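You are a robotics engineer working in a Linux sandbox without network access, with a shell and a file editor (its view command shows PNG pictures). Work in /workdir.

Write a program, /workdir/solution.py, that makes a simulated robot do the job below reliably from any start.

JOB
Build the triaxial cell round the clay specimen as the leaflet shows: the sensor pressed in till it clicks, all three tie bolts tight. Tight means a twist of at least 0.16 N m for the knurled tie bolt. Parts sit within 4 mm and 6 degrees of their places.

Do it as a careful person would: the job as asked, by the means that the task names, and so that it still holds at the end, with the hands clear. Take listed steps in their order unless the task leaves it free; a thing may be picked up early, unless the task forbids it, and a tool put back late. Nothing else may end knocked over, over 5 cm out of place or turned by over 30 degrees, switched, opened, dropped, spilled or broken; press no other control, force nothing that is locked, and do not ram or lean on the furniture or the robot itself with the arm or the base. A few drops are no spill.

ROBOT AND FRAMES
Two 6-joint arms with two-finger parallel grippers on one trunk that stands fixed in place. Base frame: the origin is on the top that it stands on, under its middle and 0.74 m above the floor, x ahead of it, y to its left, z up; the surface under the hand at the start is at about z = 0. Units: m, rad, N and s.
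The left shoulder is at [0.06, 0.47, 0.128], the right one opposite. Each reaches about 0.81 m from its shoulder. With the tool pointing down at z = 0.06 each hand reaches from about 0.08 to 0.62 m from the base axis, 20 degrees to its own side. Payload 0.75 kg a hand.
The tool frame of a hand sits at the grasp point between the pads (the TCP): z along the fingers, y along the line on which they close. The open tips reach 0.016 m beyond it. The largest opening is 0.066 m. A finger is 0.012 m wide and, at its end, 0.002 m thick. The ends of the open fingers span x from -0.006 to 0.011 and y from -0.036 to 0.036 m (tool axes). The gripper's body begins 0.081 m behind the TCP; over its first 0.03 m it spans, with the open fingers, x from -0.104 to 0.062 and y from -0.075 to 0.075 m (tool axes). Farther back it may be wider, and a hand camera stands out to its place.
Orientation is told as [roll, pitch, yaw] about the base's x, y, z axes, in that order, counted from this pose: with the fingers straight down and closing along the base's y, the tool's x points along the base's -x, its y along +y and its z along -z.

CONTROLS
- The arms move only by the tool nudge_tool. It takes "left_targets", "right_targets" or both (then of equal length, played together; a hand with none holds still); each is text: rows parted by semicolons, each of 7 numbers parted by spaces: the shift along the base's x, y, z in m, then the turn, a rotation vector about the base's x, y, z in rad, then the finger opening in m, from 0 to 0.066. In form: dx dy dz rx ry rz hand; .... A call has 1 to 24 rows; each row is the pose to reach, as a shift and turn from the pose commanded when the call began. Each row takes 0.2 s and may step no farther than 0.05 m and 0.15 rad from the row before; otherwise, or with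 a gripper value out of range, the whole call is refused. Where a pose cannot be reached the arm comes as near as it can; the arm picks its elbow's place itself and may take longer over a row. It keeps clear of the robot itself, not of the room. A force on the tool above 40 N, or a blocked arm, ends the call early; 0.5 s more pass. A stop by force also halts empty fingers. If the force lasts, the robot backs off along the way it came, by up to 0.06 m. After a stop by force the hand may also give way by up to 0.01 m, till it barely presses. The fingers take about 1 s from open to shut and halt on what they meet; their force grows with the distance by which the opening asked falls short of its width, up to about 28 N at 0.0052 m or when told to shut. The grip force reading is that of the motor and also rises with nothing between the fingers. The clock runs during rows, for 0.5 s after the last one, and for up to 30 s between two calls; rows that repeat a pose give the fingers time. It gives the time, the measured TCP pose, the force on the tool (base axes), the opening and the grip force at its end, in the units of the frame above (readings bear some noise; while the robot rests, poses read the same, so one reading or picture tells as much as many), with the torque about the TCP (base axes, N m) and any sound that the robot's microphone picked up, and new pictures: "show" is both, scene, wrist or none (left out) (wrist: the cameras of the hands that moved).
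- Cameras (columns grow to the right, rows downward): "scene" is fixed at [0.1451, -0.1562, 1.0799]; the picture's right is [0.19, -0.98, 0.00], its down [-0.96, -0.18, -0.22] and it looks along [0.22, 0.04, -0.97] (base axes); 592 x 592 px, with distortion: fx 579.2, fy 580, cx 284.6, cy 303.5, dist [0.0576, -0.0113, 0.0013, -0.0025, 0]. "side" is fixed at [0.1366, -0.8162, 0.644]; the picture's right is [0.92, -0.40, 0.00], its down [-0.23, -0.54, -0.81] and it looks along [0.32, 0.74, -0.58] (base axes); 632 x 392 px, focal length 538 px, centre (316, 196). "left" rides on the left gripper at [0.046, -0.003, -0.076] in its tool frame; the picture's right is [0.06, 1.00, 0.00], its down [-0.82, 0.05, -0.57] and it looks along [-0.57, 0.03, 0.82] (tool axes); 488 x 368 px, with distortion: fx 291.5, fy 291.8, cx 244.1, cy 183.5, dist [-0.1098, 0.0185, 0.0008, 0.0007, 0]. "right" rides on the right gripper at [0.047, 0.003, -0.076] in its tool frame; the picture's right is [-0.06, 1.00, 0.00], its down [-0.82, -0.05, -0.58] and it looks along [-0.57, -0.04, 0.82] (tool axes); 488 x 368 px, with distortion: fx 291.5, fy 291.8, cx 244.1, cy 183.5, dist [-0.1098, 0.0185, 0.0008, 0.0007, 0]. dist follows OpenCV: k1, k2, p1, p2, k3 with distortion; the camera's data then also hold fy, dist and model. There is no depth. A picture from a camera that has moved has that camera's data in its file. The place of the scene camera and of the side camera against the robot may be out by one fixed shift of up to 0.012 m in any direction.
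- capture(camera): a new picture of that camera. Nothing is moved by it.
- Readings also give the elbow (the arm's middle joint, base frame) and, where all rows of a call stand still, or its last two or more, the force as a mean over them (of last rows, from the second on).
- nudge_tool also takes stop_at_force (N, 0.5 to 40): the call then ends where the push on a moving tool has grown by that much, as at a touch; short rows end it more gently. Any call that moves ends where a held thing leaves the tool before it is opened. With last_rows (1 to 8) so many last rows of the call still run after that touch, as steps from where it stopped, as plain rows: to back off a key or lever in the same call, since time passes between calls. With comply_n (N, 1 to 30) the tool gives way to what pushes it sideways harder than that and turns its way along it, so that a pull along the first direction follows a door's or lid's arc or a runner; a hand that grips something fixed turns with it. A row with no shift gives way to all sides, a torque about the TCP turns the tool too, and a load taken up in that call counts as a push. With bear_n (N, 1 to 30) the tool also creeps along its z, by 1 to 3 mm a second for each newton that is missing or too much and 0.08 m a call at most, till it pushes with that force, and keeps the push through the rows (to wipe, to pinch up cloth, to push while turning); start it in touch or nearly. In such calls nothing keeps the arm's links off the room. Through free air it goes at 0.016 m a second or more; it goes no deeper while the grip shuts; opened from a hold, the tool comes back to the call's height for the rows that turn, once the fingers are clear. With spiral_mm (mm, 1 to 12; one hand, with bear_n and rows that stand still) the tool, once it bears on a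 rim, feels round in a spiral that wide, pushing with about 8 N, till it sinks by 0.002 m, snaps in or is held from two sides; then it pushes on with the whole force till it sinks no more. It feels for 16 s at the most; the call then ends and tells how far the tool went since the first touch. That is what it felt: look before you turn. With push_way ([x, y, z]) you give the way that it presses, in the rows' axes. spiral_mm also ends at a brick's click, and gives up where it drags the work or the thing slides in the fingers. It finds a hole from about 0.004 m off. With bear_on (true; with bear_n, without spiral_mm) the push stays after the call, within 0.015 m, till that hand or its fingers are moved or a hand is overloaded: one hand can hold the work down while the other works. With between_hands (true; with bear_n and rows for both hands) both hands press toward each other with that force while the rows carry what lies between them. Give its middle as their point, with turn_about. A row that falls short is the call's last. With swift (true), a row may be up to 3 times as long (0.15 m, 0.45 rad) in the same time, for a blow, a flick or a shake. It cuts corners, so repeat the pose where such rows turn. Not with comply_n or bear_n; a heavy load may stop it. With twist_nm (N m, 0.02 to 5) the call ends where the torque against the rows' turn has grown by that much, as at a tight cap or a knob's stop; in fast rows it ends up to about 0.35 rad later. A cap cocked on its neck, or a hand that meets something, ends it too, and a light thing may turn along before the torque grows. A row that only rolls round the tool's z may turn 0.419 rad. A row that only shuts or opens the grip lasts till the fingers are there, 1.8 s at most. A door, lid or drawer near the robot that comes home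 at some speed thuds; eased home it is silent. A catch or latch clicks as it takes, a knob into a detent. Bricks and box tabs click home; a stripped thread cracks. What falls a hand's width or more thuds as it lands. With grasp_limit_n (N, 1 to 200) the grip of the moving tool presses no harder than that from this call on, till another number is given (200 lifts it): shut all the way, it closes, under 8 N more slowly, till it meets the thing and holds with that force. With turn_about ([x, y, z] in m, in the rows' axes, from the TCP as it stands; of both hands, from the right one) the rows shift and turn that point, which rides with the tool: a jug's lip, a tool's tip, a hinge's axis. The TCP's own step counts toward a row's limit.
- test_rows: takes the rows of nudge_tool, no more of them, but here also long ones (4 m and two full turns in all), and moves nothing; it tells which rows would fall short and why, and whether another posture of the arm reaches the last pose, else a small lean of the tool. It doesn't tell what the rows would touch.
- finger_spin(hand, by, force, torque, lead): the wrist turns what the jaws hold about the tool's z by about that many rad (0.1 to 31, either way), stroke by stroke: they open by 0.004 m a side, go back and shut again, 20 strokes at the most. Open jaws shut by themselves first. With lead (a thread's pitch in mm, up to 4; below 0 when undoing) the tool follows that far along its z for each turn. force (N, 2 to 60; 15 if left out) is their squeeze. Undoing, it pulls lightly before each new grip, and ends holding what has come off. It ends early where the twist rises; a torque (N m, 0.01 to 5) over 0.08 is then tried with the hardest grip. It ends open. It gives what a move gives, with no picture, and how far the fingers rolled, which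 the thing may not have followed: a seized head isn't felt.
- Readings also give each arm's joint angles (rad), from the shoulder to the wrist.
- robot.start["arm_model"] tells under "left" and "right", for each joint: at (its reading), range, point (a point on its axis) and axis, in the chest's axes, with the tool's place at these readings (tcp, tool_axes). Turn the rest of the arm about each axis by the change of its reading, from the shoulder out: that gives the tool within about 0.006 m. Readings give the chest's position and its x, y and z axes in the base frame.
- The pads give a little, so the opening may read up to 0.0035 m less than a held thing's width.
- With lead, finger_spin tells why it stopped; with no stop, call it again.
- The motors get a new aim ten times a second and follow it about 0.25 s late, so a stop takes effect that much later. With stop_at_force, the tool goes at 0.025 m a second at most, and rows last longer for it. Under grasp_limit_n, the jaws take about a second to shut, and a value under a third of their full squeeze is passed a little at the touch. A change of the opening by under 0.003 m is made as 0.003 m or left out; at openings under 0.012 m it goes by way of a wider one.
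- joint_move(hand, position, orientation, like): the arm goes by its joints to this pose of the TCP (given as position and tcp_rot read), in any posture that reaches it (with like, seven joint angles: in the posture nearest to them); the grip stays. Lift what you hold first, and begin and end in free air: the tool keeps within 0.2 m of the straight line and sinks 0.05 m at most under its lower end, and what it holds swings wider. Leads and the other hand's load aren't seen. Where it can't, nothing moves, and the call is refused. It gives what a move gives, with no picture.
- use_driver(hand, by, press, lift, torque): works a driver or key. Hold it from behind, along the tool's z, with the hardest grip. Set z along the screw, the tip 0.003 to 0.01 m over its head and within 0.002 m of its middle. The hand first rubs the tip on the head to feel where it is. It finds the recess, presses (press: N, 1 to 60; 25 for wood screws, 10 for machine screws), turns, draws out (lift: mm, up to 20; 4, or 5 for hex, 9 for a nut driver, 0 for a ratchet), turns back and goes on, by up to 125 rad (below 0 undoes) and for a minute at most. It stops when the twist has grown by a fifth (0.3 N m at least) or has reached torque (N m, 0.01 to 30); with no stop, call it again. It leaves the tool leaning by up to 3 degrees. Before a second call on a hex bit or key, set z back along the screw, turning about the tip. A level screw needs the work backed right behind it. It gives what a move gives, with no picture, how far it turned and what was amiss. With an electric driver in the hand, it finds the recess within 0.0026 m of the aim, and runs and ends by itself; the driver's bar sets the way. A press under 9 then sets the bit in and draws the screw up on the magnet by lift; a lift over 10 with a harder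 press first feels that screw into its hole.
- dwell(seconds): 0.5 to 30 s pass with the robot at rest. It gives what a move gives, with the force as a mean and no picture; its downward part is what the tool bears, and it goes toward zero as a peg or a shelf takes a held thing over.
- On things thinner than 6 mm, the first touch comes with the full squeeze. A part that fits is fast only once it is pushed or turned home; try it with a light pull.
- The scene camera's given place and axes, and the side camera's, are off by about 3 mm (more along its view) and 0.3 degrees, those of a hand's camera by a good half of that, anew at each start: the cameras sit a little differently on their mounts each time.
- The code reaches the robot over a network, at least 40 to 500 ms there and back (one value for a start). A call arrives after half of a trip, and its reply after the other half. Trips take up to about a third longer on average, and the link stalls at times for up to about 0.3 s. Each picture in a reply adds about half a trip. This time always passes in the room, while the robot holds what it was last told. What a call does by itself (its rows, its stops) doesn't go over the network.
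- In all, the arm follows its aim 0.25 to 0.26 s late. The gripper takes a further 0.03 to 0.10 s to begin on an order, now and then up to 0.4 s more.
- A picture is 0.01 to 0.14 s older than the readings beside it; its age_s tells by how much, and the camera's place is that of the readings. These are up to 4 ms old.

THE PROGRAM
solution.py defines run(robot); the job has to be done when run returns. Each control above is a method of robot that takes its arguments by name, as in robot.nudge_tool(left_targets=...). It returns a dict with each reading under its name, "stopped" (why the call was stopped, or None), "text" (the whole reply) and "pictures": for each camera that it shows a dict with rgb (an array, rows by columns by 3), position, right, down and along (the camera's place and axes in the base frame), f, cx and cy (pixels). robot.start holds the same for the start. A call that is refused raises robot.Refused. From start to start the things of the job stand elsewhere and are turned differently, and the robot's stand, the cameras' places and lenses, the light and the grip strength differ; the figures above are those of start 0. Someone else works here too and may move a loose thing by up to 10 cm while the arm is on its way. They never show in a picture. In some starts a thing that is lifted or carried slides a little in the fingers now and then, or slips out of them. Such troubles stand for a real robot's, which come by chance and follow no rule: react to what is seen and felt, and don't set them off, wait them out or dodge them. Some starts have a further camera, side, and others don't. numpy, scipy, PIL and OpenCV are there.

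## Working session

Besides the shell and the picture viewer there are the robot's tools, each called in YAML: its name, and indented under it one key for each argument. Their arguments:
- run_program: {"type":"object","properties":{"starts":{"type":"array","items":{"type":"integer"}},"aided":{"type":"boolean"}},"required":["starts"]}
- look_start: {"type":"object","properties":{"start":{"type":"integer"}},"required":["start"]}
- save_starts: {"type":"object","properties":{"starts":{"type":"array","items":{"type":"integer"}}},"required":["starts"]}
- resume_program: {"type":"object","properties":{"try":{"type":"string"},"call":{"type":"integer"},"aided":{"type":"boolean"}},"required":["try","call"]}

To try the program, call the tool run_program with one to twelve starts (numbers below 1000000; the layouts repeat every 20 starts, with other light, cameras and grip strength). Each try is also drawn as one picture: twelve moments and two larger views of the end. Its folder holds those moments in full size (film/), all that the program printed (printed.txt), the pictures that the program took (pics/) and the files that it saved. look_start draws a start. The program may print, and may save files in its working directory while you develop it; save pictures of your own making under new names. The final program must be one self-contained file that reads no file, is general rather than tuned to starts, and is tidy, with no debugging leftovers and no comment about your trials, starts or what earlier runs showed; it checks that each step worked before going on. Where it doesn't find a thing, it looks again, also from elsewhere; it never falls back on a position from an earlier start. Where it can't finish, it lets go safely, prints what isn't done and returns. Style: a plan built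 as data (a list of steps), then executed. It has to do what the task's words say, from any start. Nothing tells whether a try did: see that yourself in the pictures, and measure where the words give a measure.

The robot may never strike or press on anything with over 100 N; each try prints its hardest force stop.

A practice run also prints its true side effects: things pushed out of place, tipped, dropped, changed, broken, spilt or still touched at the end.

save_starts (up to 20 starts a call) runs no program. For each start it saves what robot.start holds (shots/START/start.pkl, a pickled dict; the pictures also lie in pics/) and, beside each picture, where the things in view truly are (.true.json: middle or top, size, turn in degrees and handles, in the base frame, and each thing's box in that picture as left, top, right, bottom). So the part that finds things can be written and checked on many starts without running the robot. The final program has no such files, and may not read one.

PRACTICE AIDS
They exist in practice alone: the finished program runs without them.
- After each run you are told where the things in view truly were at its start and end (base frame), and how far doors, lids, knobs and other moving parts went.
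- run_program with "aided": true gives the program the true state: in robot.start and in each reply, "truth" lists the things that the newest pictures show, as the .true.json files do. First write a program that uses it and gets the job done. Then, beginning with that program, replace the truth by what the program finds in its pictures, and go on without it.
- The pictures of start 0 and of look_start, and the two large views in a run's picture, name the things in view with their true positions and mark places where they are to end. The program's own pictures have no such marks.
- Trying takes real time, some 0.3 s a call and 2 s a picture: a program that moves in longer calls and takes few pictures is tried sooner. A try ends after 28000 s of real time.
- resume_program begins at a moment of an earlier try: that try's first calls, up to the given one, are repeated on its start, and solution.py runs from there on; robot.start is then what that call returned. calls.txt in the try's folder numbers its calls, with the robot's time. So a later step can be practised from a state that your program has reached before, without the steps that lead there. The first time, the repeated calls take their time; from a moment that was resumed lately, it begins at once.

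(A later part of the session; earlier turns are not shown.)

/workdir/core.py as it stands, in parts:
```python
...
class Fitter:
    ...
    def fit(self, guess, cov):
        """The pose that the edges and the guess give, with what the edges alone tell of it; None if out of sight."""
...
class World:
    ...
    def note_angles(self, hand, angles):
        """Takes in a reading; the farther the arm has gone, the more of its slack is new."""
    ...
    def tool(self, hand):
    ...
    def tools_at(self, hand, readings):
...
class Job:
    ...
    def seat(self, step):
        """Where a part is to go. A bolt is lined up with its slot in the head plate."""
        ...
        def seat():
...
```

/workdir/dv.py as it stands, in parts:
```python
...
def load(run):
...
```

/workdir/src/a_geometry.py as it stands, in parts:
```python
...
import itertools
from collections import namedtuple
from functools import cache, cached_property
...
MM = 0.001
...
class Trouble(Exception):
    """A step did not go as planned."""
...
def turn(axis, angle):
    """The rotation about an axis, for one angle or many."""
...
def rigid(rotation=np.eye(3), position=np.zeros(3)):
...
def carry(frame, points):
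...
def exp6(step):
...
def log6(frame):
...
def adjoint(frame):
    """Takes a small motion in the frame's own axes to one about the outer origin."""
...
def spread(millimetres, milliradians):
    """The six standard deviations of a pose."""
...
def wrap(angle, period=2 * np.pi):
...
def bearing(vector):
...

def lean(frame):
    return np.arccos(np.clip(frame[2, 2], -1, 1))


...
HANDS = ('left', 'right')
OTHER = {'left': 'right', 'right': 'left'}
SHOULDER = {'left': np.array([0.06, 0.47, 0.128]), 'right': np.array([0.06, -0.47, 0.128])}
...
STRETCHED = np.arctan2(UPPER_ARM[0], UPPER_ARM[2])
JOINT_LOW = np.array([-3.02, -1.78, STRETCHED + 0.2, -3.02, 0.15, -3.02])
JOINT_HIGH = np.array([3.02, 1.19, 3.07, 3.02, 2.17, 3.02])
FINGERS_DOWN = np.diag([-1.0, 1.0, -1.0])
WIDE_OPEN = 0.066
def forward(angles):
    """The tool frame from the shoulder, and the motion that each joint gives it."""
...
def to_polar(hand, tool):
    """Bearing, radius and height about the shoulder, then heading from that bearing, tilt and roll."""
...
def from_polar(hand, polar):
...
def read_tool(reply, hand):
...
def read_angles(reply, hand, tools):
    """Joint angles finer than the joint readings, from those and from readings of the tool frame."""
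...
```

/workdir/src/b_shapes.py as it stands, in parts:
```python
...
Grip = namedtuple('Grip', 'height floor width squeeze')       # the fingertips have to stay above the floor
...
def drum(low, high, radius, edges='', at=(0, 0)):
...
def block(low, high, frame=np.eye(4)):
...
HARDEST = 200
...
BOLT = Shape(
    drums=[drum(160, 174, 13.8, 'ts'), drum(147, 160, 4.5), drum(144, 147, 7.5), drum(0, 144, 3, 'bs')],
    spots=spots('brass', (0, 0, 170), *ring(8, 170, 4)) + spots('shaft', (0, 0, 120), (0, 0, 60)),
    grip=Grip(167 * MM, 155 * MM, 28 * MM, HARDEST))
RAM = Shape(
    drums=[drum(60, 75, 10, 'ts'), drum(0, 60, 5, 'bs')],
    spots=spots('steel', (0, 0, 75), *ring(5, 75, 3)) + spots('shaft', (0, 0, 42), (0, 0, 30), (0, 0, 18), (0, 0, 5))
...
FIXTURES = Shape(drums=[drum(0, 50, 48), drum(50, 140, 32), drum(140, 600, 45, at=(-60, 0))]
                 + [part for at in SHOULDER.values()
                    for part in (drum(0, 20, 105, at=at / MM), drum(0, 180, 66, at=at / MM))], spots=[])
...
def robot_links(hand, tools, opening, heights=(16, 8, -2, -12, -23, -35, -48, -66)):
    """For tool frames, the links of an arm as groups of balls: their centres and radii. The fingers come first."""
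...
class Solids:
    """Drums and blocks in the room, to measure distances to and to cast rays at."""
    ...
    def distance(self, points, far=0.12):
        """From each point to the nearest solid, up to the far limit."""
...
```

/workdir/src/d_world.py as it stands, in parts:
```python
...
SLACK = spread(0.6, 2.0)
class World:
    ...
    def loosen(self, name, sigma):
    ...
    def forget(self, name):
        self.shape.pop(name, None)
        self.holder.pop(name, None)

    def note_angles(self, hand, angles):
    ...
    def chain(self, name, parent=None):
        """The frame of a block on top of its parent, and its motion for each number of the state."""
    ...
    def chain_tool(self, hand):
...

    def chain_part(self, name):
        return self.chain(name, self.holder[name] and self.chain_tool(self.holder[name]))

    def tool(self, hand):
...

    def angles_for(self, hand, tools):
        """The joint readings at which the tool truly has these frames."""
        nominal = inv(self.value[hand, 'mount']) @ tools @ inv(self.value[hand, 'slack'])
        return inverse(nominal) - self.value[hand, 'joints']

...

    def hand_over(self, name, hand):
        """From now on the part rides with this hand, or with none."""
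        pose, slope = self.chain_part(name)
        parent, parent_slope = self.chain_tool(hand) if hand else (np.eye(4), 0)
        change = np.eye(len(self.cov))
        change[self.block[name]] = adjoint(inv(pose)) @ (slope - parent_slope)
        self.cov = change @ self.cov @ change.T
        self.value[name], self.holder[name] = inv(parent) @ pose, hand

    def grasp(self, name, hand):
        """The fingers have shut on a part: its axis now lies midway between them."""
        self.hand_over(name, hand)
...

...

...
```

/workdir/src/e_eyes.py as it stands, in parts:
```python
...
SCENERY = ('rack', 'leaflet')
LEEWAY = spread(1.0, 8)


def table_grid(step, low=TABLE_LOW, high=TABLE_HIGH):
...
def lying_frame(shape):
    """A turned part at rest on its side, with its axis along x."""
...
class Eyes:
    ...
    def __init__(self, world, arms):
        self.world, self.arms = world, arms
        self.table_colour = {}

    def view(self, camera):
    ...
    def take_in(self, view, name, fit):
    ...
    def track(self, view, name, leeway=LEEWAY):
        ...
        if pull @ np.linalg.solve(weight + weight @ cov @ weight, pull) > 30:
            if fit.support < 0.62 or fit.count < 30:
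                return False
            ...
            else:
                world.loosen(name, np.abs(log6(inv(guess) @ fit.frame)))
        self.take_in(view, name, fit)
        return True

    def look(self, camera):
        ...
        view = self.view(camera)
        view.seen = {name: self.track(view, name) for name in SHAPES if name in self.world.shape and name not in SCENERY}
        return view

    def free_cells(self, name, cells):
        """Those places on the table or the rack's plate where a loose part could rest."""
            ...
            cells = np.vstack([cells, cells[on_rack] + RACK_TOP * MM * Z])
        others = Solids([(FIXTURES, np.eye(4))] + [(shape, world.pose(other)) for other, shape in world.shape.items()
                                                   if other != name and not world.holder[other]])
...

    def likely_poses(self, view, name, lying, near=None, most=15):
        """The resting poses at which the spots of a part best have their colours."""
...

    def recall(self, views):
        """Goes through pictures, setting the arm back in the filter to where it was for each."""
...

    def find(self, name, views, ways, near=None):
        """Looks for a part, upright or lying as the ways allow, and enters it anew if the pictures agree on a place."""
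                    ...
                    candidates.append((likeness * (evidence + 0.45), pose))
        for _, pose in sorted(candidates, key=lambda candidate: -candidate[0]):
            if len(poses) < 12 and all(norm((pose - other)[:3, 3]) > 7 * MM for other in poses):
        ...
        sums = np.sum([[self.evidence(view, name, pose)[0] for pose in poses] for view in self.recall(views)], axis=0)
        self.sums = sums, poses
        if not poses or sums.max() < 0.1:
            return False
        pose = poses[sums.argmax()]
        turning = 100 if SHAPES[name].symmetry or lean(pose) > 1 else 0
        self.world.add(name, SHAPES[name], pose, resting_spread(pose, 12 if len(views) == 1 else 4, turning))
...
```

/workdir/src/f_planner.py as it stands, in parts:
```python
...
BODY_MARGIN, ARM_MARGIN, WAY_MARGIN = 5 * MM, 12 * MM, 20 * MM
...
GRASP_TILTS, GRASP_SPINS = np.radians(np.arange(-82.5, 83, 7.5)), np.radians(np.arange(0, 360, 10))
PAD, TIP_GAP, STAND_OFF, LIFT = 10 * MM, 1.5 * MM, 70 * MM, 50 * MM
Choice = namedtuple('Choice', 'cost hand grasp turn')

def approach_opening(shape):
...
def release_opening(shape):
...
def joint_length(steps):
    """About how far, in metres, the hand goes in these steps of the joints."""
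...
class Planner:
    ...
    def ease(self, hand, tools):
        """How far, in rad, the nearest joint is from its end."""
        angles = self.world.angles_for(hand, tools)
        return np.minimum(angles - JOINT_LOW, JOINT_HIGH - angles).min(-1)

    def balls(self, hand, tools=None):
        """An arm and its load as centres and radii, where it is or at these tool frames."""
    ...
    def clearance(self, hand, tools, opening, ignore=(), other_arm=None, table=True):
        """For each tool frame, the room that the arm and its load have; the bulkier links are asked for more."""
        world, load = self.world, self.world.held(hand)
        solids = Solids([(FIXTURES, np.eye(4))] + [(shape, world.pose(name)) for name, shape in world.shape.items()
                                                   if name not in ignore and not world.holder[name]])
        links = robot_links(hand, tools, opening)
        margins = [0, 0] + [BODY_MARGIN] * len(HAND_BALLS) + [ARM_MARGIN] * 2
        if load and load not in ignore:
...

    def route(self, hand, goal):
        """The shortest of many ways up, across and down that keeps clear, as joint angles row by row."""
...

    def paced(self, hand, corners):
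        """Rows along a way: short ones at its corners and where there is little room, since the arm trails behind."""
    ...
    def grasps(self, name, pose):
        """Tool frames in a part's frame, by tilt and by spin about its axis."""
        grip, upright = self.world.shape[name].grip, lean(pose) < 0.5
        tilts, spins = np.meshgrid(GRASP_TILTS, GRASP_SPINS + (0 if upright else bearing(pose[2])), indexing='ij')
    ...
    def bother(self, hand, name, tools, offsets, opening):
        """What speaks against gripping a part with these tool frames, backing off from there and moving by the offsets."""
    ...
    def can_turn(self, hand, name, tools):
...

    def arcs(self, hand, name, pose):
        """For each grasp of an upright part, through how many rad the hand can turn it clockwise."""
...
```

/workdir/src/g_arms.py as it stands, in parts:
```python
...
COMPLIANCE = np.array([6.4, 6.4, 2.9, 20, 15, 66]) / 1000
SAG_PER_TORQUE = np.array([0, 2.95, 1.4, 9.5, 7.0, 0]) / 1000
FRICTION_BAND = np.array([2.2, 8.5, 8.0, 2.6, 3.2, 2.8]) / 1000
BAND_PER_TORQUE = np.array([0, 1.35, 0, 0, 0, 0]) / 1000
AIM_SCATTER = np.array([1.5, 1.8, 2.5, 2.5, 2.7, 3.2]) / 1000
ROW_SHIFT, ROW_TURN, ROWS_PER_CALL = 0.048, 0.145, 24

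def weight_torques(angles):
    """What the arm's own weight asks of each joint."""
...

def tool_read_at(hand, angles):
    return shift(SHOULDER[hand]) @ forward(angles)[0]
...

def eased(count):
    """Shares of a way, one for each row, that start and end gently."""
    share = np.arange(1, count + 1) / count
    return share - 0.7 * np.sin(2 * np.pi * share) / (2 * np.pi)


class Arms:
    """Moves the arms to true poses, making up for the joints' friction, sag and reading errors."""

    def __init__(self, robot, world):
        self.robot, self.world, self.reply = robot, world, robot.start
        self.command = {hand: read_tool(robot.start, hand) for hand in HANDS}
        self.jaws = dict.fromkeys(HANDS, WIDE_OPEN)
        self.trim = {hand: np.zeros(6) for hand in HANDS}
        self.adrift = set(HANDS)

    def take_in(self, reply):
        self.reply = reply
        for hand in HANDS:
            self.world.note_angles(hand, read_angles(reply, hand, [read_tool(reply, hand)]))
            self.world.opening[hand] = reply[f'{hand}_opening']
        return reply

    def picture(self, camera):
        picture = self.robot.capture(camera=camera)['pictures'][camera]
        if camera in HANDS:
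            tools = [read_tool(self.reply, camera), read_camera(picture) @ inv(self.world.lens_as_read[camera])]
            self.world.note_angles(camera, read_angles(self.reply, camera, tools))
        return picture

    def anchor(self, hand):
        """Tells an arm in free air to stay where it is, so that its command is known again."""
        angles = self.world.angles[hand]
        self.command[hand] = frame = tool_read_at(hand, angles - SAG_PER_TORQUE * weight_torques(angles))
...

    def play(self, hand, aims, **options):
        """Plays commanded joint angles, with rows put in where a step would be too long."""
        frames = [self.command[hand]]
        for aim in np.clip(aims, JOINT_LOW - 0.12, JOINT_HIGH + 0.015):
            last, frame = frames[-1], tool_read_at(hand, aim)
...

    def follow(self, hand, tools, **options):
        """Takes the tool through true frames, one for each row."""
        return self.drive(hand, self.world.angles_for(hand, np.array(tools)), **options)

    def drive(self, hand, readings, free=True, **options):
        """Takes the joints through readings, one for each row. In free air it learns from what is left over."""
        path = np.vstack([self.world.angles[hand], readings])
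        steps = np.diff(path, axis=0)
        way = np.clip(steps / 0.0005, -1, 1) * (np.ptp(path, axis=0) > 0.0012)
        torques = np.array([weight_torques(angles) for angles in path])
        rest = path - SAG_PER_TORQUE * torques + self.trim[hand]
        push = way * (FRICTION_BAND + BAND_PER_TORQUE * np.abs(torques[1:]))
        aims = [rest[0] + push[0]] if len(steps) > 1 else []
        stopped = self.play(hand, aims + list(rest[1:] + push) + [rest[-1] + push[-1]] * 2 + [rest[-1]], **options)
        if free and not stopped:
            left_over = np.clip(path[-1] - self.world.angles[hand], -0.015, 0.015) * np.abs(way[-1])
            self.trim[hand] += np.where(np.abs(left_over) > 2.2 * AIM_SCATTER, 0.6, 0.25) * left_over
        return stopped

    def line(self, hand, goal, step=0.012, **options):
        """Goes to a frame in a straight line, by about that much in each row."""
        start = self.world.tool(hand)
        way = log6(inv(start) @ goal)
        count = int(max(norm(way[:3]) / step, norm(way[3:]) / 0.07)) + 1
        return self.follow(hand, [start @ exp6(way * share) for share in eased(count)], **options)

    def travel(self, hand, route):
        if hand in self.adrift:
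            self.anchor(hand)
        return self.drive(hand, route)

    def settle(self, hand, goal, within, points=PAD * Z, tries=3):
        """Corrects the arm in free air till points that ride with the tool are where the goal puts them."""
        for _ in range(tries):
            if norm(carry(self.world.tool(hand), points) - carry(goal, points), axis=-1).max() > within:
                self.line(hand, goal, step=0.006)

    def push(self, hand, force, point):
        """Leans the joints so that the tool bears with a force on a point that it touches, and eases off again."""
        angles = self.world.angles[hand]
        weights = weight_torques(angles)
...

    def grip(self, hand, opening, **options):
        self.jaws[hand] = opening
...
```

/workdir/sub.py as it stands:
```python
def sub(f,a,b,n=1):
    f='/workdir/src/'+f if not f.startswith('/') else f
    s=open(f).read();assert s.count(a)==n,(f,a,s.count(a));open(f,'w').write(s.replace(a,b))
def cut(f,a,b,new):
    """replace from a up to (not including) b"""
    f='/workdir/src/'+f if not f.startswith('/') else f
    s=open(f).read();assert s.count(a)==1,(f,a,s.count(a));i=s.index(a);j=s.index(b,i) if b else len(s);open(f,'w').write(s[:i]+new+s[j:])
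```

```bash
cd /workdir; cat > t_h.py <<'E'
import pickle,numpy as np,glob
np.set_printoptions(precision=2,suppress=True,linewidth=200)
for r in ['021_start17','021_start18','021_start8','021_start4']:
    L=pickle.load(open(f'runs/{r}/log.pkl','rb'))
    M=[l for l in L if 'left_position' in l[3]]
    print(r,'max grip',max(l[3][h+'_gripper_force'] for l in M for h in('left','right')))
    for i,(n,name,kw,rep) in enumerate(M):
        if rep.get('stopped') and i+2<len(M):
            h='left' if 'left_targets' in kw else 'right';o='right' if h=='left' else 'left'
            print(' ',n,h,rep['stopped'][:70],'| tz',rep[h+'_wrist_torque'][2],'other moved',(np.array(M[i+2][3][o+'_position'])-M[i-1][3][o+'_position'])*1000)
E
python3 t_h.py; cat t3.py | head -40; cat truth.py | head -50
```

```text
021_start17 max grip 29.0
  428 right stopped in row 24 (right hand): the torque grew by the amount asked; t | tz -0.18 other moved [0. 0. 0.]
  745 right stopped in row 15 (right hand): the torque grew by the amount asked; t | tz -0.1 other moved [0. 0. 0.]
021_start18 max grip 33.7
  62 right stopped in row 8 (right hand): the held thing left the tool; the comma | tz 0.03 other moved [-0.2  0.  -0.1]
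  454 right stopped in row 9 (right hand): the torque grew by the amount asked; th | tz 0.01 other moved [0. 0. 0.]
  585 right stopped in row 24 (right hand): the torque grew by the amount asked; t | tz -0.22 other moved [0. 0. 0.]
  602 right stopped in row 6 (right hand): the held thing left the tool; the comma | tz 0.06 other moved [0. 0. 0.]
021_start8 max grip 33.9
  428 right stopped in row 5 (right hand): the held thing left the tool; the comma | tz 0.0 other moved [0. 0. 0.]
  519 right stopped in row 12 (right hand): the torque grew by the amount asked; t | tz -0.09 other moved [0. 0. 0.]
021_start4 max grip 29.5
  303 left stopped in row 5 (left hand): the force on the tool passed its limit a | tz -0.01 other moved [ 0.1 -0.1  0. ]
from dv import *
import sys
for i in range(int(sys.argv[1]),20,2):
    st=pickle.load(open(f'shots/{i}/start.pkl','rb'));w=World(st);p=Planner(w);TP=true_poses(truth(i));o=[];t=time.time()
    for n,M in TP.items(): w.add(n,SHAPES[n],M,spread(1,1))
    for s in plan():
        n=s.part
        seat=w.pose(s.on)@s.seat if s.on in w.shape else None
        if n not in TP:
            w.add(n,SHAPES[n],seat,spread(1,1));o.append(n[:2]+'?');continue
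        if s.work=='screw':
            ap=s.approach@w.pose(s.on)[:3,:3].T;c=p.choose(n,TP[n],seat,ap,True)
            tl=seat@rigid(turn(Z,c.turn))@c.grasp;P=np.degrees(to_polar(c.hand,tl)[3:5])
            A={h:p.arcs(h,n,seat) for h in HANDS};G=p.grasps(n,seat);k=np.unravel_index(np.abs(G-rigid(turn(Z,c.turn))@c.grasp).sum((-1,-2)).argmin(),G.shape[:2])
            b=max(HANDS,key=lambda h:A[h].max());kb=np.unravel_index(A[b].argmax(),G.shape[:2])
            o.append('%s%.1f t%.0f first %.1f same %.1f best %s t%.0f %.1f |'%(c.hand[0].upper(),c.cost,P[1],A[c.hand][k],A[c.hand][k[0]].max(),b[0],np.degrees(GRASP_TILTS[kb[0]]),A[b].max()))
        w.value[n]=seat
    print(i,'%.0fs'%(time.time()-t),' '.join(o))
import json,glob
def truth(i):
    T={}
    for f in sorted(glob.glob(f'/workdir/shots/{i}/pics/*.true.json')):
        for t in json.load(open(f))['things']:
            T[(t['name'],tuple(t['centre']))]=t
    return list(T.values())
```

```bash
cd /workdir; cp -r src old/src_021; cat > ed1.py <<'E'
from sub import *
# shapes
sub('b_shapes.py',"drums=[drum(160, 174, 13.8, 'ts'), drum(147, 160, 4.5), drum(144, 147, 7.5), drum(0, 144, 3, 'bs')],",
 "drums=[drum(173, 174, 12.9, 't'), drum(160.4, 173, 13.6, 'bs'), drum(147, 160.4, 4.5), drum(144.2, 147, 7.6, 'b'),\n           drum(0, 144, 2.9, 'bs')],")
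sub('b_shapes.py',"grip=Grip(167 * MM, 155 * MM, 28 * MM, HARDEST))","grip=Grip(167 * MM, 155 * MM, 27 * MM, 26))")
sub('b_shapes.py',"drums=[drum(60, 75, 10, 'ts'), drum(0, 60, 5, 'bs')],","drums=[drum(61, 74, 9.85, 'tbs'), drum(74, 75, 8.7), drum(0, 61, 4.9, 'bs')],")
sub('a_geometry.py',"STRETCHED + 0.2,","STRETCHED + 0.28,")
# world
sub('d_world.py',"""        self.shape.pop(name, None)
        self.holder.pop(name, None)
""","""        self.shape.pop(name, None)
        self.holder[name] = None
""")
sub('d_world.py',"""    def chain_part(self, name):
        return self.chain(name, self.holder[name] and self.chain_tool(self.holder[name]))
""","""    def chain_holder(self, holder):
        return holder and (self.chain_tool(holder) if holder in HANDS else self.chain_part(holder))

    def chain_part(self, name):
        return self.chain(name, self.chain_holder(self.holder[name]))
""")
sub('d_world.py',"""    def angles_for(self""","""    def in_hand(self, name):
        return self.holder[name] in HANDS

    def solids(self, but=()):
        \"\"\"The fixtures and the parts that are not in a hand.\"\"\"
        return Solids([(FIXTURES, np.eye(4))] + [(shape, self.pose(name)) for name, shape in self.shape.items()
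                                                 if name not in but and not self.in_hand(name)])

    def angles_for(self""")
cut('d_world.py',"    def hand_over(self","    def grasp(self",'''    def hand_over(self, name, holder):
        """From now on the part rides with this hand or this other part, or with nothing."""
        pose, slope = self.chain_part(name)
        parent, parent_slope = self.chain_holder(holder) or (np.eye(4), 0)
        change = np.eye(len(self.cov))
        change[self.block[name]] = adjoint(inv(pose)) @ (slope - parent_slope)
        self.cov = change @ self.cov @ change.T
        self.value[name], self.holder[name] = inv(parent) @ pose, holder

''')
# eyes
sub('e_eyes.py',"        self.table_colour = {}\n","        self.table_colour, self.missed = {}, Counter()\n")
sub('a_geometry.py',"from collections import namedtuple","from collections import Counter, namedtuple")
cut('e_eyes.py',"            if fit.support < 0.62 or fit.count < 30:","        self.take_in(view, name, fit)\n        return True",
'''            if fit.support < 0.62 or fit.count < 30 or world.holder[name] == 'base':
                return False
            if name == 'base' and view.camera in HANDS:
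                world.loosen((view.camera, 'slack'), 2 * SLACK)
                world.loosen(name, SHOVE)
            else:
                world.loosen(name, np.abs(log6(inv(guess) @ fit.frame)))
''')
sub('e_eyes.py',"LEEWAY = spread(1.0, 8)\n","LEEWAY, WIDE_LEEWAY = spread(1.0, 8), spread(4, [60, 60, 20])\nSHOVE = spread([0.6, 0.6, 0], [0, 0, 8])\n")
sub('e_eyes.py',"""name not in SCENERY}
        return view""","""name not in SCENERY}
        for name, seen in view.seen.items():
            self.missed[name] = 0 if seen else self.missed[name] + (seen is False)
        return view""")
cut('e_eyes.py',"        others = Solids([(FIXTURES, np.eye(4))] + [(shape, world.pose(other))","    def likely_poses","""        return cells[world.solids([name]).distance(cells + 12 * MM * Z, 0.02) > 6 * MM]

""")
cut('e_eyes.py',"    def find(self, name, views, ways, near=None):","        for _, pose in sorted(candidates",'''    def find(self, name, views, ways, near=None, hints=()):
        """Looks for a part, upright or lying as the ways allow, and enters it anew if the pictures agree on a place."""
        candidates, poses = [], []
        for view in self.recall(views):
            guesses = [guess for lying in ways for guess in self.likely_poses(view, name, lying, near)]
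            for likeness, pose in guesses + [(1, hint) for hint in hints]:
                evidence, pose = self.evidence(view, name, pose)
                candidates.append((likeness * (evidence + 0.45), pose))
''')
sub('e_eyes.py',"        self.sums = sums, poses\n","")
# planner
sub('f_planner.py','''        """How far, in rad, the nearest joint is from its end."""
        angles = self.world.angles_for(hand, tools)
        return np.minimum(angles - JOINT_LOW, JOINT_HIGH - angles).min(-1)
''','''        """How far, in rad, the nearest joint is from its end. A stretched arm is unsteady, so the elbow counts less."""
        angles = self.world.angles_for(hand, tools)
        return np.minimum((angles - JOINT_LOW) / [1, 1, 3, 1, 1, 1], JOINT_HIGH - angles).min(-1)
''')
cut('f_planner.py',"        solids = Solids([(FIXTURES, np.eye(4))] + [(shape, world.pose(name)) for name","        margins = [0, 0]","""        solids, links = world.solids(ignore), robot_links(hand, tools, opening)
""")
E
python3 ed1.py; sed -n 1,60p dv.py
```

```text
"""offline helpers"""
import os;os.environ['OPENBLAS_NUM_THREADS']='1'
from core import *
import core,pickle,time,json,glob
from mont import mont
from truth import truth
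np.set_printoptions(precision=1,suppress=True,linewidth=200)
NM={'triaxial cell base':'base','porous stone':'stone','clay specimen':'clay','loading cap':'cap','clear tube':'tube','head plate':'head','loading ram':'ram','pressure sensor':'sensor','knurled tie bolt':'bolt','bolt rack':'rack','leaflet':'leaflet'}
def true_poses(Tr):
    out={};cnt={}
    for t in Tr:
        if t['name'] not in NM: continue
        k=NM[t['name']];R=turn(Z,np.radians(t['yaw']));p=np.array(t['centre'],float)
        if k=='sensor': R=R@turn(X,np.pi/2)
        else: p[2]=t['foot_top_z'][0]
        if k=='base': p=p+R@[0,.0265,0]
        if k=='rack': p=p+R@[0,.042,0]
        if k=='leaflet': p=p+R@[0,-.0965,0]
        if k in('stone','bolt'): cnt[k]=cnt.get(k,0)+1;k+=' %d'%cnt[k]
        out[k]=rigid(R,p)
    return out
def err(name,pose,TP):
    c=[(norm((pose-M)[:2,3]),M) for k,M in TP.items() if k.split()[0]==name.split()[0]]
    if not c: return np.full(4,np.nan)
    M=min(c,key=lambda c:c[0])[1];s=SHAPES[name].symmetry
    yaw=wrap(bearing(pose[:3,2])-bearing(M[:3,2])) if name=='sensor' else wrap(bearing(pose[:3,0])-bearing(M[:3,0]),2*np.pi/s) if s else 0
    return np.r_[(pose-M)[:3,3]*1000,np.degrees(yaw)]
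def draw(view,world,sc=1,eyes=None):
    im=cv2.resize(view.rgb[...,::-1].astype(np.uint8),None,fx=sc,fy=sc,interpolation=cv2.INTER_CUBIC);e=eyes or Eyes(world,None)
    for n in world.shape:
        fr=world.seen_from(view.camera,n)[0];o=Fitter(view,world.shape[n],e.screens(view,n)).visible(fr)
        col={True:(0,255,0),False:(0,0,255),None:(255,0,255)}[getattr(view,'seen',{}).get(n,True)]
        for u in view.project(carry(fr,o.points)): cv2.circle(im,tuple(np.round(((u+.5)*sc-.5)*16).astype(int)),10,col,-1,cv2.LINE_AA,4)
    return im
class Still:
    def __init__(s,pics): s.pics=pics
    def picture(s,c): return s.pics[c]
def load(run):
    L=pickle.load(open(f'runs/{run}/log.pkl','rb'));files=sorted(glob.glob(f'runs/{run}/pics/*.png'));files=[f for f in files if '/000_' not in f];k=0
    for n,name,kw,r in L:
        if name=='capture': r['pictures'][kw['camera']]['file']=files[k];assert kw['camera'] in files[k];k+=1
    return L
class Replay(Arms):
    """steps through a log up to each next capture"""
    def __init__(s,run):
        s.L=load(run);s.start=s.reply=s.L[0][3];s.world=World(s.start);s.robot=s;s.k=0
    def next(s):
        while s.k+1<len(s.L):
            s.k+=1;n,name,kw,r=s.L[s.k]
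            if name=='capture': return kw['camera']
            if 'left_position' in r: s.take_in(r)
    def capture(s,camera):
        r=s.L[s.k][3];p=r['pictures'][camera];return {'pictures':{camera:dict(p,rgb=cv2.imread(p['file'])[...,::-1])}}
SW=[r.split('/')[1] for r in sorted(glob.glob('runs/01[01]_*'))]
def rel(w,TP,thr=1.2):
    N=[n for n in w.shape if n not in SCENERY];E=np.array([err(n,w.pose(n),TP) for n in N]);P=np.array([w.pose(n)[:2,3]*1000 for n in N]);ok=np.isfinite(E[:,0])&(norm(E[:,:2]-np.nanmedian(E[:,:2],0),axis=1)<12)
    A=np.zeros((len(N),2,3));A[:,0,0]=A[:,1,1]=1;A[:,0,2]=-P[:,1];A[:,1,2]=P[:,0];x=np.linalg.lstsq(A[ok].reshape(-1,3),E[ok,:2].ravel(),rcond=None)[0];R=E[:,:2]-A@x
    return 'rms %.2f '%np.sqrt((R[ok]**2).mean())+' '.join('%s(%.0f %.0f)'%(n,*r) for n,r in zip(N,R) if not norm(r)<thr*1.4)+' yaw '+' '.join('%s %.1f'%(n[:2],e[3]-np.degrees(x[2])) for n,e in zip(N,E) if n in('base','head','sensor'))
def looks(run):
    L={n:r for n,name,kw,r in load(run) if name=='capture'};out={}
```

```bash
cd /workdir; cat > ed2.py <<'E'
from sub import *
cut('f_planner.py',"    def route(self, hand, goal):","    def paced(self",'''    def stops(self, hand, end, room):
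        """Joint angles for one end of a way, followed by those of places with room above and beside it."""
        angle, radius, height, heading, tilt, roll = to_polar(hand, end)
        tools = from_polar(hand, [
            (angle + aside / radius, max(radius - pull, 0.2), height + rise, heading, tilt * share, roll * share)
            for rise in (0.02, 0.07, 0.12, 0.18, 0.25, 0.32) for pull in (-0.06, 0, 0.07, 0.16, 0.26)
            for aside, share in ((0, 1), (0, 0.4), (-0.08, 1), (0.08, 1))])
        tools = tools[self.ease(hand, tools) > 0.06]
        return self.world.angles_for(hand, np.vstack([end[None], tools[room(tools) > WAY_MARGIN]]))

    def route(self, hand, goal, margin=WAY_MARGIN):
        """A short one of many ways up, across and down that keeps clear, as joint angles row by row."""
        world, other_arm = self.world, self.balls(OTHER[hand])
        ends = np.array([world.tool(hand), goal])

        def room(tools):
            return self.clearance(hand, tools, world.opening[hand], other_arm=other_arm)

        @cache
        def is_clear(start, end):
            angles = np.linspace(start, end, int(joint_length(np.subtract(end, start)) / 0.015) + 2)
            near_ends = end_room[:, None] + 0.2 * joint_length(angles - np.array([[first[0]], [last[0]]]))
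            return (room(world.tools_at(hand, angles)) >= np.minimum(near_ends.min(0), margin)).all()

        end_room = room(ends) - 1.5 * MM
        if end_room[1] < 0 or self.ease(hand, goal) < 0:
            raise Trouble(f'the {hand} arm cannot be where it is needed')
        first, last = (self.stops(hand, end, room) for end in ends)
        lengths = joint_length(first - first[0])[:, None] + joint_length(first[:, None] - last) + joint_length(last - last[0])
        ranks = np.unique(np.geomspace(1, lengths.size, 700).astype(int)) - 1
        for index in np.argsort(lengths, axis=None)[ranks]:
            corners = [tuple(angles) for angles in (first[0], first[index // len(last)], last[index % len(last)], last[0])]
            if is_clear(*corners[:2]) and is_clear(*corners[2:]) and is_clear(*corners[1:3]):
                return self.paced(hand, np.array(corners))
        raise Trouble(f'the {hand} arm has no clear way')

''')
cut('f_planner.py',"    def arcs(self, hand, name, pose):",None,'''    def arcs(self, hand, name, tools):
        """For tool frames all round an upright part, through how many rad the hand can turn it clockwise."""
        able = self.can_turn(hand, name, tools)
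        reached = np.cumprod([np.roll(able, k, axis=-1) for k in range(len(GRASP_SPINS))], axis=0)
        return GRASP_SPINS[1] * reached[1:].sum(0)

    def swing(self, hand, name, axis, grasp, most):
        """Through how many rad the arm can take a grasp clockwise round an axis."""
        tools = axis @ rigid(turn(Z, -np.arange(0.05, most, 0.05))) @ grasp
        return 0.05 * np.cumprod(self.can_turn(hand, name, tools)).sum()

    def placing(self, hand, name, tools, approach, turning):
        """What speaks against ending with tool frames that lie all round a part; turning weighs the arc that is left."""
        cost = self.bother(hand, name, tools, approach, release_opening(self.world.shape[name]))
        return cost + turning / (self.arcs(hand, name, tools) + 0.01) if turning else cost

    def looks_alike(self, name, seat, turns):
        """Whether a part may sit on its seat turned by these angles."""
        return np.abs(wrap(turns, 2 * np.pi / (1 if is_lying(seat) else self.world.shape[name].symmetry or 36))) < 0.01

    def choose(self, name, pose, seat, approach, turning=0):
        """The best hand and grasp to take a part from a pose to its seat."""
        grasps, choices = self.grasps(name, pose), []
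        allowed = self.looks_alike(name, seat, GRASP_SPINS - GRASP_SPINS[:, None])
        for hand in HANDS:
            taking = self.bother(hand, name, pose @ grasps, [LIFT * Z], approach_opening(self.world.shape[name]))
            placing = self.placing(hand, name, seat @ grasps, approach, turning)
            costs = taking + np.where(allowed, placing[:, None, :], np.inf).min(-1)
            choices.append(Choice(costs.min(), hand, grasps[np.unravel_index(costs.argmin(), costs.shape)]))
        return min(choices, key=lambda choice: choice.cost)

    def best_turn(self, name, seat, approach, turning):
        """How best to turn a held part about its axis on its seat."""
        tools = seat @ rigid(turn(Z, GRASP_SPINS)) @ inv(self.world.value[name])
        costs = self.placing(self.world.holder[name], name, tools, approach, turning)
        costs[~self.looks_alike(name, seat, GRASP_SPINS)] = np.inf
        if costs.min() == np.inf:
            raise Trouble(f'the {name} cannot be set down the way it is held')
        return rigid(turn(Z, GRASP_SPINS[costs.argmin()]))

    def choose_for_turning(self, name):
        """The best hand and first grasp for long strokes round a part that stays where it is."""
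        pose = self.world.pose(name)
        grasps = self.grasps(name, pose)
        costs = np.array([self.placing(hand, name, pose @ grasps, [], 4) for hand in HANDS])
        if costs.min() == np.inf:
            raise Trouble(f'no hand can turn the {name}')
        hand, tilt, spin = np.unravel_index(costs.argmin(), costs.shape)
        return Choice(costs.min(), HANDS[hand], grasps[tilt, spin])

    def stopover(self, name, seat, approach, turning):
        """A grasp and a place on the table such that a part put down there can be taken on to its seat."""
        pose, best = self.world.pose(name), (np.inf, None, None)
        places = table_grid(0.04, (0.12, -0.4), (0.5, 0.4))
        room = self.world.solids([name]).distance(places + 0.02 * Z, 0.15)
        reach = np.max([norm(places - SHOULDER[hand] * (X + Y), axis=1) for hand in HANDS], axis=0)
        rest = np.eye(4)
        if is_lying(pose):
            rest = lying_frame(self.world.shape[name])
            rest = rest @ rigid(turn(Z, bearing(rest[2]) - bearing(pose[2])))
        for place in places[np.argsort(0.2 * reach - room)[:45:3]]:
            for heading in np.radians(np.arange(0, 360, 45) if is_lying(pose) else [0]):
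                spot = rigid(turn(Z, heading), place) @ rest
                onward = self.choose(name, spot, seat, approach, turning)
                if onward.cost < best[0]:
                    first = self.choose(name, pose, spot, [LIFT * Z])
                    best = min(best, (first.cost + onward.cost, first, spot), key=lambda option: option[0])
            if best[0] < 5:
                break
        if best[0] == np.inf:
            raise Trouble(f'no hand can bring the {name} to its place')
        return best[1:]
''')
sub('f_planner.py',"'cost hand grasp turn'","'cost hand grasp'")
sub('f_planner.py',"grip, upright = self.world.shape[name].grip, lean(pose) < 0.5","grip, upright = self.world.shape[name].grip, not is_lying(pose)")
sub('e_eyes.py',"or lean(pose) > 1 else 0","or is_lying(pose) else 0")
sub('a_geometry.py','''def lean(frame):
    return np.arccos(np.clip(frame[2, 2], -1, 1))
''','''def is_lying(frame):
    return frame[2, 2] < 0.7
''')
# arms
cut('g_arms.py',"def eased(count):","    def picture(self",'''def eased(count):
    """Shares of a way, one for each row, that start and end gently."""
    steps = np.minimum(np.minimum(np.arange(count), np.arange(count)[::-1]) + 0.7, 3)
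    return np.cumsum(steps) / steps.sum()


def stray(misses):
    """The largest of some misses, where those in height count less."""
    return norm(misses * [1, 1, 0.45], axis=-1).max()


class Arms:
    """Moves the arms to true poses, making up for the joints' friction, sag and reading errors."""

    def __init__(self, robot, world):
        self.robot, self.world, self.reply = robot, world, robot.start
        self.command, self.heard = {}, ''
        self.jaws = dict.fromkeys(HANDS, WIDE_OPEN)
        self.trim = {hand: np.zeros(6) for hand in HANDS}

    def call(self, control, **arguments):
        try:
            self.reply = reply = getattr(self.robot, control)(**arguments)
        except self.robot.Refused as refusal:
            raise Trouble(f'the robot refused: {refusal}') from refusal
        self.heard += reply['text'].partition('heard:')[2].partition('\\n')[0]
        for hand in HANDS:
            self.world.note_angles(hand, read_angles(reply, hand, [read_tool(reply, hand)]))
            self.world.opening[hand] = reply[f'{hand}_opening']
        return reply

''')
cut('g_arms.py',"    def anchor(self, hand):","    def play(self",'''    def resting_aims(self, hand, readings):
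        """The commands under which the arm, with its weight and without friction, rests at these readings."""
        return readings - SAG_PER_TORQUE * np.apply_along_axis(weight_torques, -1, readings) + self.trim[hand]

    def anchor(self, hand):
        """Tells an arm to stay where it is, so that its command is known: at first, and after a stop has reset it."""
        self.command[hand] = read_tool(self.reply, hand)
        frame = tool_read_at(hand, np.clip(self.resting_aims(hand, self.world.angles[hand]), AIM_LOW, AIM_HIGH))
        self.call('joint_move', hand=hand, position=list(frame[:3, 3]), like=list(self.reply[f'{hand}_joint angles']),
                  orientation=list(Rotation.from_matrix(frame[:3, :3] @ FINGERS_DOWN).as_euler('xyz')))
        self.command[hand] = frame

    def send(self, hand, frames, **options):
        """Plays commanded frames as rows; says why they were cut short, if they were."""
        for first in range(0, len(frames), ROWS_PER_CALL):
            chunk, origin = frames[first:first + ROWS_PER_CALL], self.command[hand]
            rows = [np.r_[frame[:3, 3] - origin[:3, 3], log6(frame @ inv(origin))[3:], self.jaws[hand]] for frame in chunk]
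            text = ';'.join(' '.join(f'{number:.6f}' for number in row) for row in rows)
            reply = self.call('nudge_tool', **{f'{hand}_targets': text}, **options)
            if reply['stopped'] or 'out of reach' in reply['text']:
                self.anchor(hand)
                return reply['stopped'] or 'out of reach'
            self.command[hand] = chunk[-1]
        return None

''')
sub('g_arms.py',"np.clip(aims, JOINT_LOW - 0.12, JOINT_HIGH + 0.015)","np.clip(aims, AIM_LOW, AIM_HIGH)")
sub('g_arms.py',"ROW_SHIFT, ROW_TURN,","AIM_LOW, AIM_HIGH = JOINT_LOW - [0.015, 0.015, 0.2, 0.015, 0.1, 0.015], JOINT_HIGH + 0.015\nROW_SHIFT, ROW_TURN,")
cut('g_arms.py',"    def follow(self","    def grip(self",'''    def follow(self, hand, tools, **options):
        """Takes the tool through true frames, one for each row."""
        readings = self.world.angles_for(hand, np.array(tools))
        if (readings < AIM_LOW).any() or (readings > AIM_HIGH).any():
            raise Trouble(f'the {hand} arm cannot reach that far')
        return self.drive(hand, readings, **options)

    def drive(self, hand, readings, free=True, **options):
        """Takes the joints through readings, one for each row. In free air it learns from what is left over."""
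        path = np.vstack([self.world.angles[hand], readings])
        way = np.clip(np.diff(path, axis=0) / 0.0005, -1, 1) * (np.ptp(path, axis=0) > 0.0012)
        rest, push = self.resting_aims(hand, path), way * [friction_band(angles) for angles in readings]
        aims = [rest[0] + push[0]] if len(readings) > 1 else []
        stopped = self.play(hand, aims + list(rest[1:] + push) + [rest[-1] + push[-1]] * 2 + [rest[-1]], **options)
        if free and not stopped:
            left_over = np.clip(path[-1] - self.world.angles[hand], -0.015, 0.015) * np.abs(way[-1])
            learned = np.where(np.abs(left_over) > 2.2 * AIM_SCATTER, 0.6, 0.25) * left_over
            self.trim[hand] = np.clip(self.trim[hand] + learned, -0.025, 0.025)
        return stopped

    def line(self, hand, goal, step=0.01, **options):
        """Goes to a frame in a straight line, by about that much in each row."""
        start = self.world.tool(hand)
        way = log6(inv(start) @ goal)
        count = int(max(norm(way[:3]) / step, norm(way[3:]) / 0.07)) + 1
        return self.follow(hand, [start @ exp6(way * share) for share in eased(count)], **options)

    def circle(self, hand, axis, grasp, angle, **options):
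        """Goes round an axis, from a grasp given in that axis's frame."""
        def tools(shares):
            return axis @ rigid(turn(Z, angle * shares)) @ grasp

        length = joint_length(np.diff(self.world.angles_for(hand, tools(np.linspace(0, 1, 20))), axis=0)).sum()
        return self.follow(hand, tools(eased(int(length / 0.016) + 4)), **options)

    def settle(self, hand, goal, within, points=PAD * Z):
        """Corrects the arm in free air till points that ride with the tool are where the goal puts them."""
        for _ in range(3):
            if stray(carry(self.world.tool(hand), points) - carry(goal, points)) < within or self.line(hand, goal, 0.007):
                return

    def push(self, hand, force, point):
        """Leans the joints so that the tool bears with a force on a point that it touches, and eases off again."""
        angles = self.world.angles[hand]
        give = COMPLIANCE * (forward(angles)[1].T @ np.r_[force, np.cross(point - SHOULDER[hand], force)])
        give += np.clip(give / 0.01, -1, 1) * friction_band(angles)
        shares = np.array([0.2, 0.4, 0.6, 0.8, 1, 1, 1, 1, 0.6, 0.3, 0.1])
        return self.play(hand, self.resting_aims(hand, angles) + np.outer(shares, give))

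''')
sub('g_arms.py',"def tool_read_at(","def friction_band(angles):\n    return FRICTION_BAND + BAND_PER_TORQUE * np.abs(weight_torques(angles))\n\n\ndef tool_read_at(")
E
python3 ed2.py
cat > t_s2.py <<'E'
import re,collections,pickle,numpy as np
for r in ['021_start17','021_start18','021_start8','021_start4']:
    run=collections.Counter();worst=collections.Counter()
    for l in open(f'runs/{r}/dev.txt'):
        m=re.match(r'\s+\d+ look (\w+) ok: (.*)',l)
        if not m: continue
        ok,_,bad=m[2].partition('BAD')
        bad=re.findall(r'[a-z]+(?: \d)?',bad)
        for k in list(run):
            if k[0]+k[-1] in ok.split(): run[k]=0
        for k in bad: run[k]+=1;worst[k]=max(worst[k],run[k])
    print(r,dict(worst))
    import glob
    f=sorted(glob.glob(f'runs/{r}/state_*.pkl'))
    print('  trims',np.round(np.max([np.abs(list(pickle.load(open(x,'rb'))[2]['trim'].values())).max(0) for x in f],0)*1000))
E
python3 t_s2.py; grep -h heard runs/021*/dev.txt | cut -c1-150 | head
```

```text
021_start17 {'head': 1, 'base': 18, 'stone 1': 1, 'tube': 18, 'sensor': 15}
  trims [ 3. 11. 18. 11. 19. 10.]
021_start18 {'stone 1': 1, 'stone 2': 2, 'tube': 11, 'sensor': 1}
  trims [ 3. 10. 13. 11.  9.  9.]
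021_start8 {'cap': 1, 'sensor': 1, 'base': 5, 'tube': 1, 'stone 2': 1, 'bolt 1': 1}
  trims [ 2.  6.  9. 10.  7. 11.]
021_start4 {'sensor': 1, 'stone 1': 1, 'stone 2': 2, 'cap': 1}
  trims [3. 6. 9. 3. 9. 5.]
```

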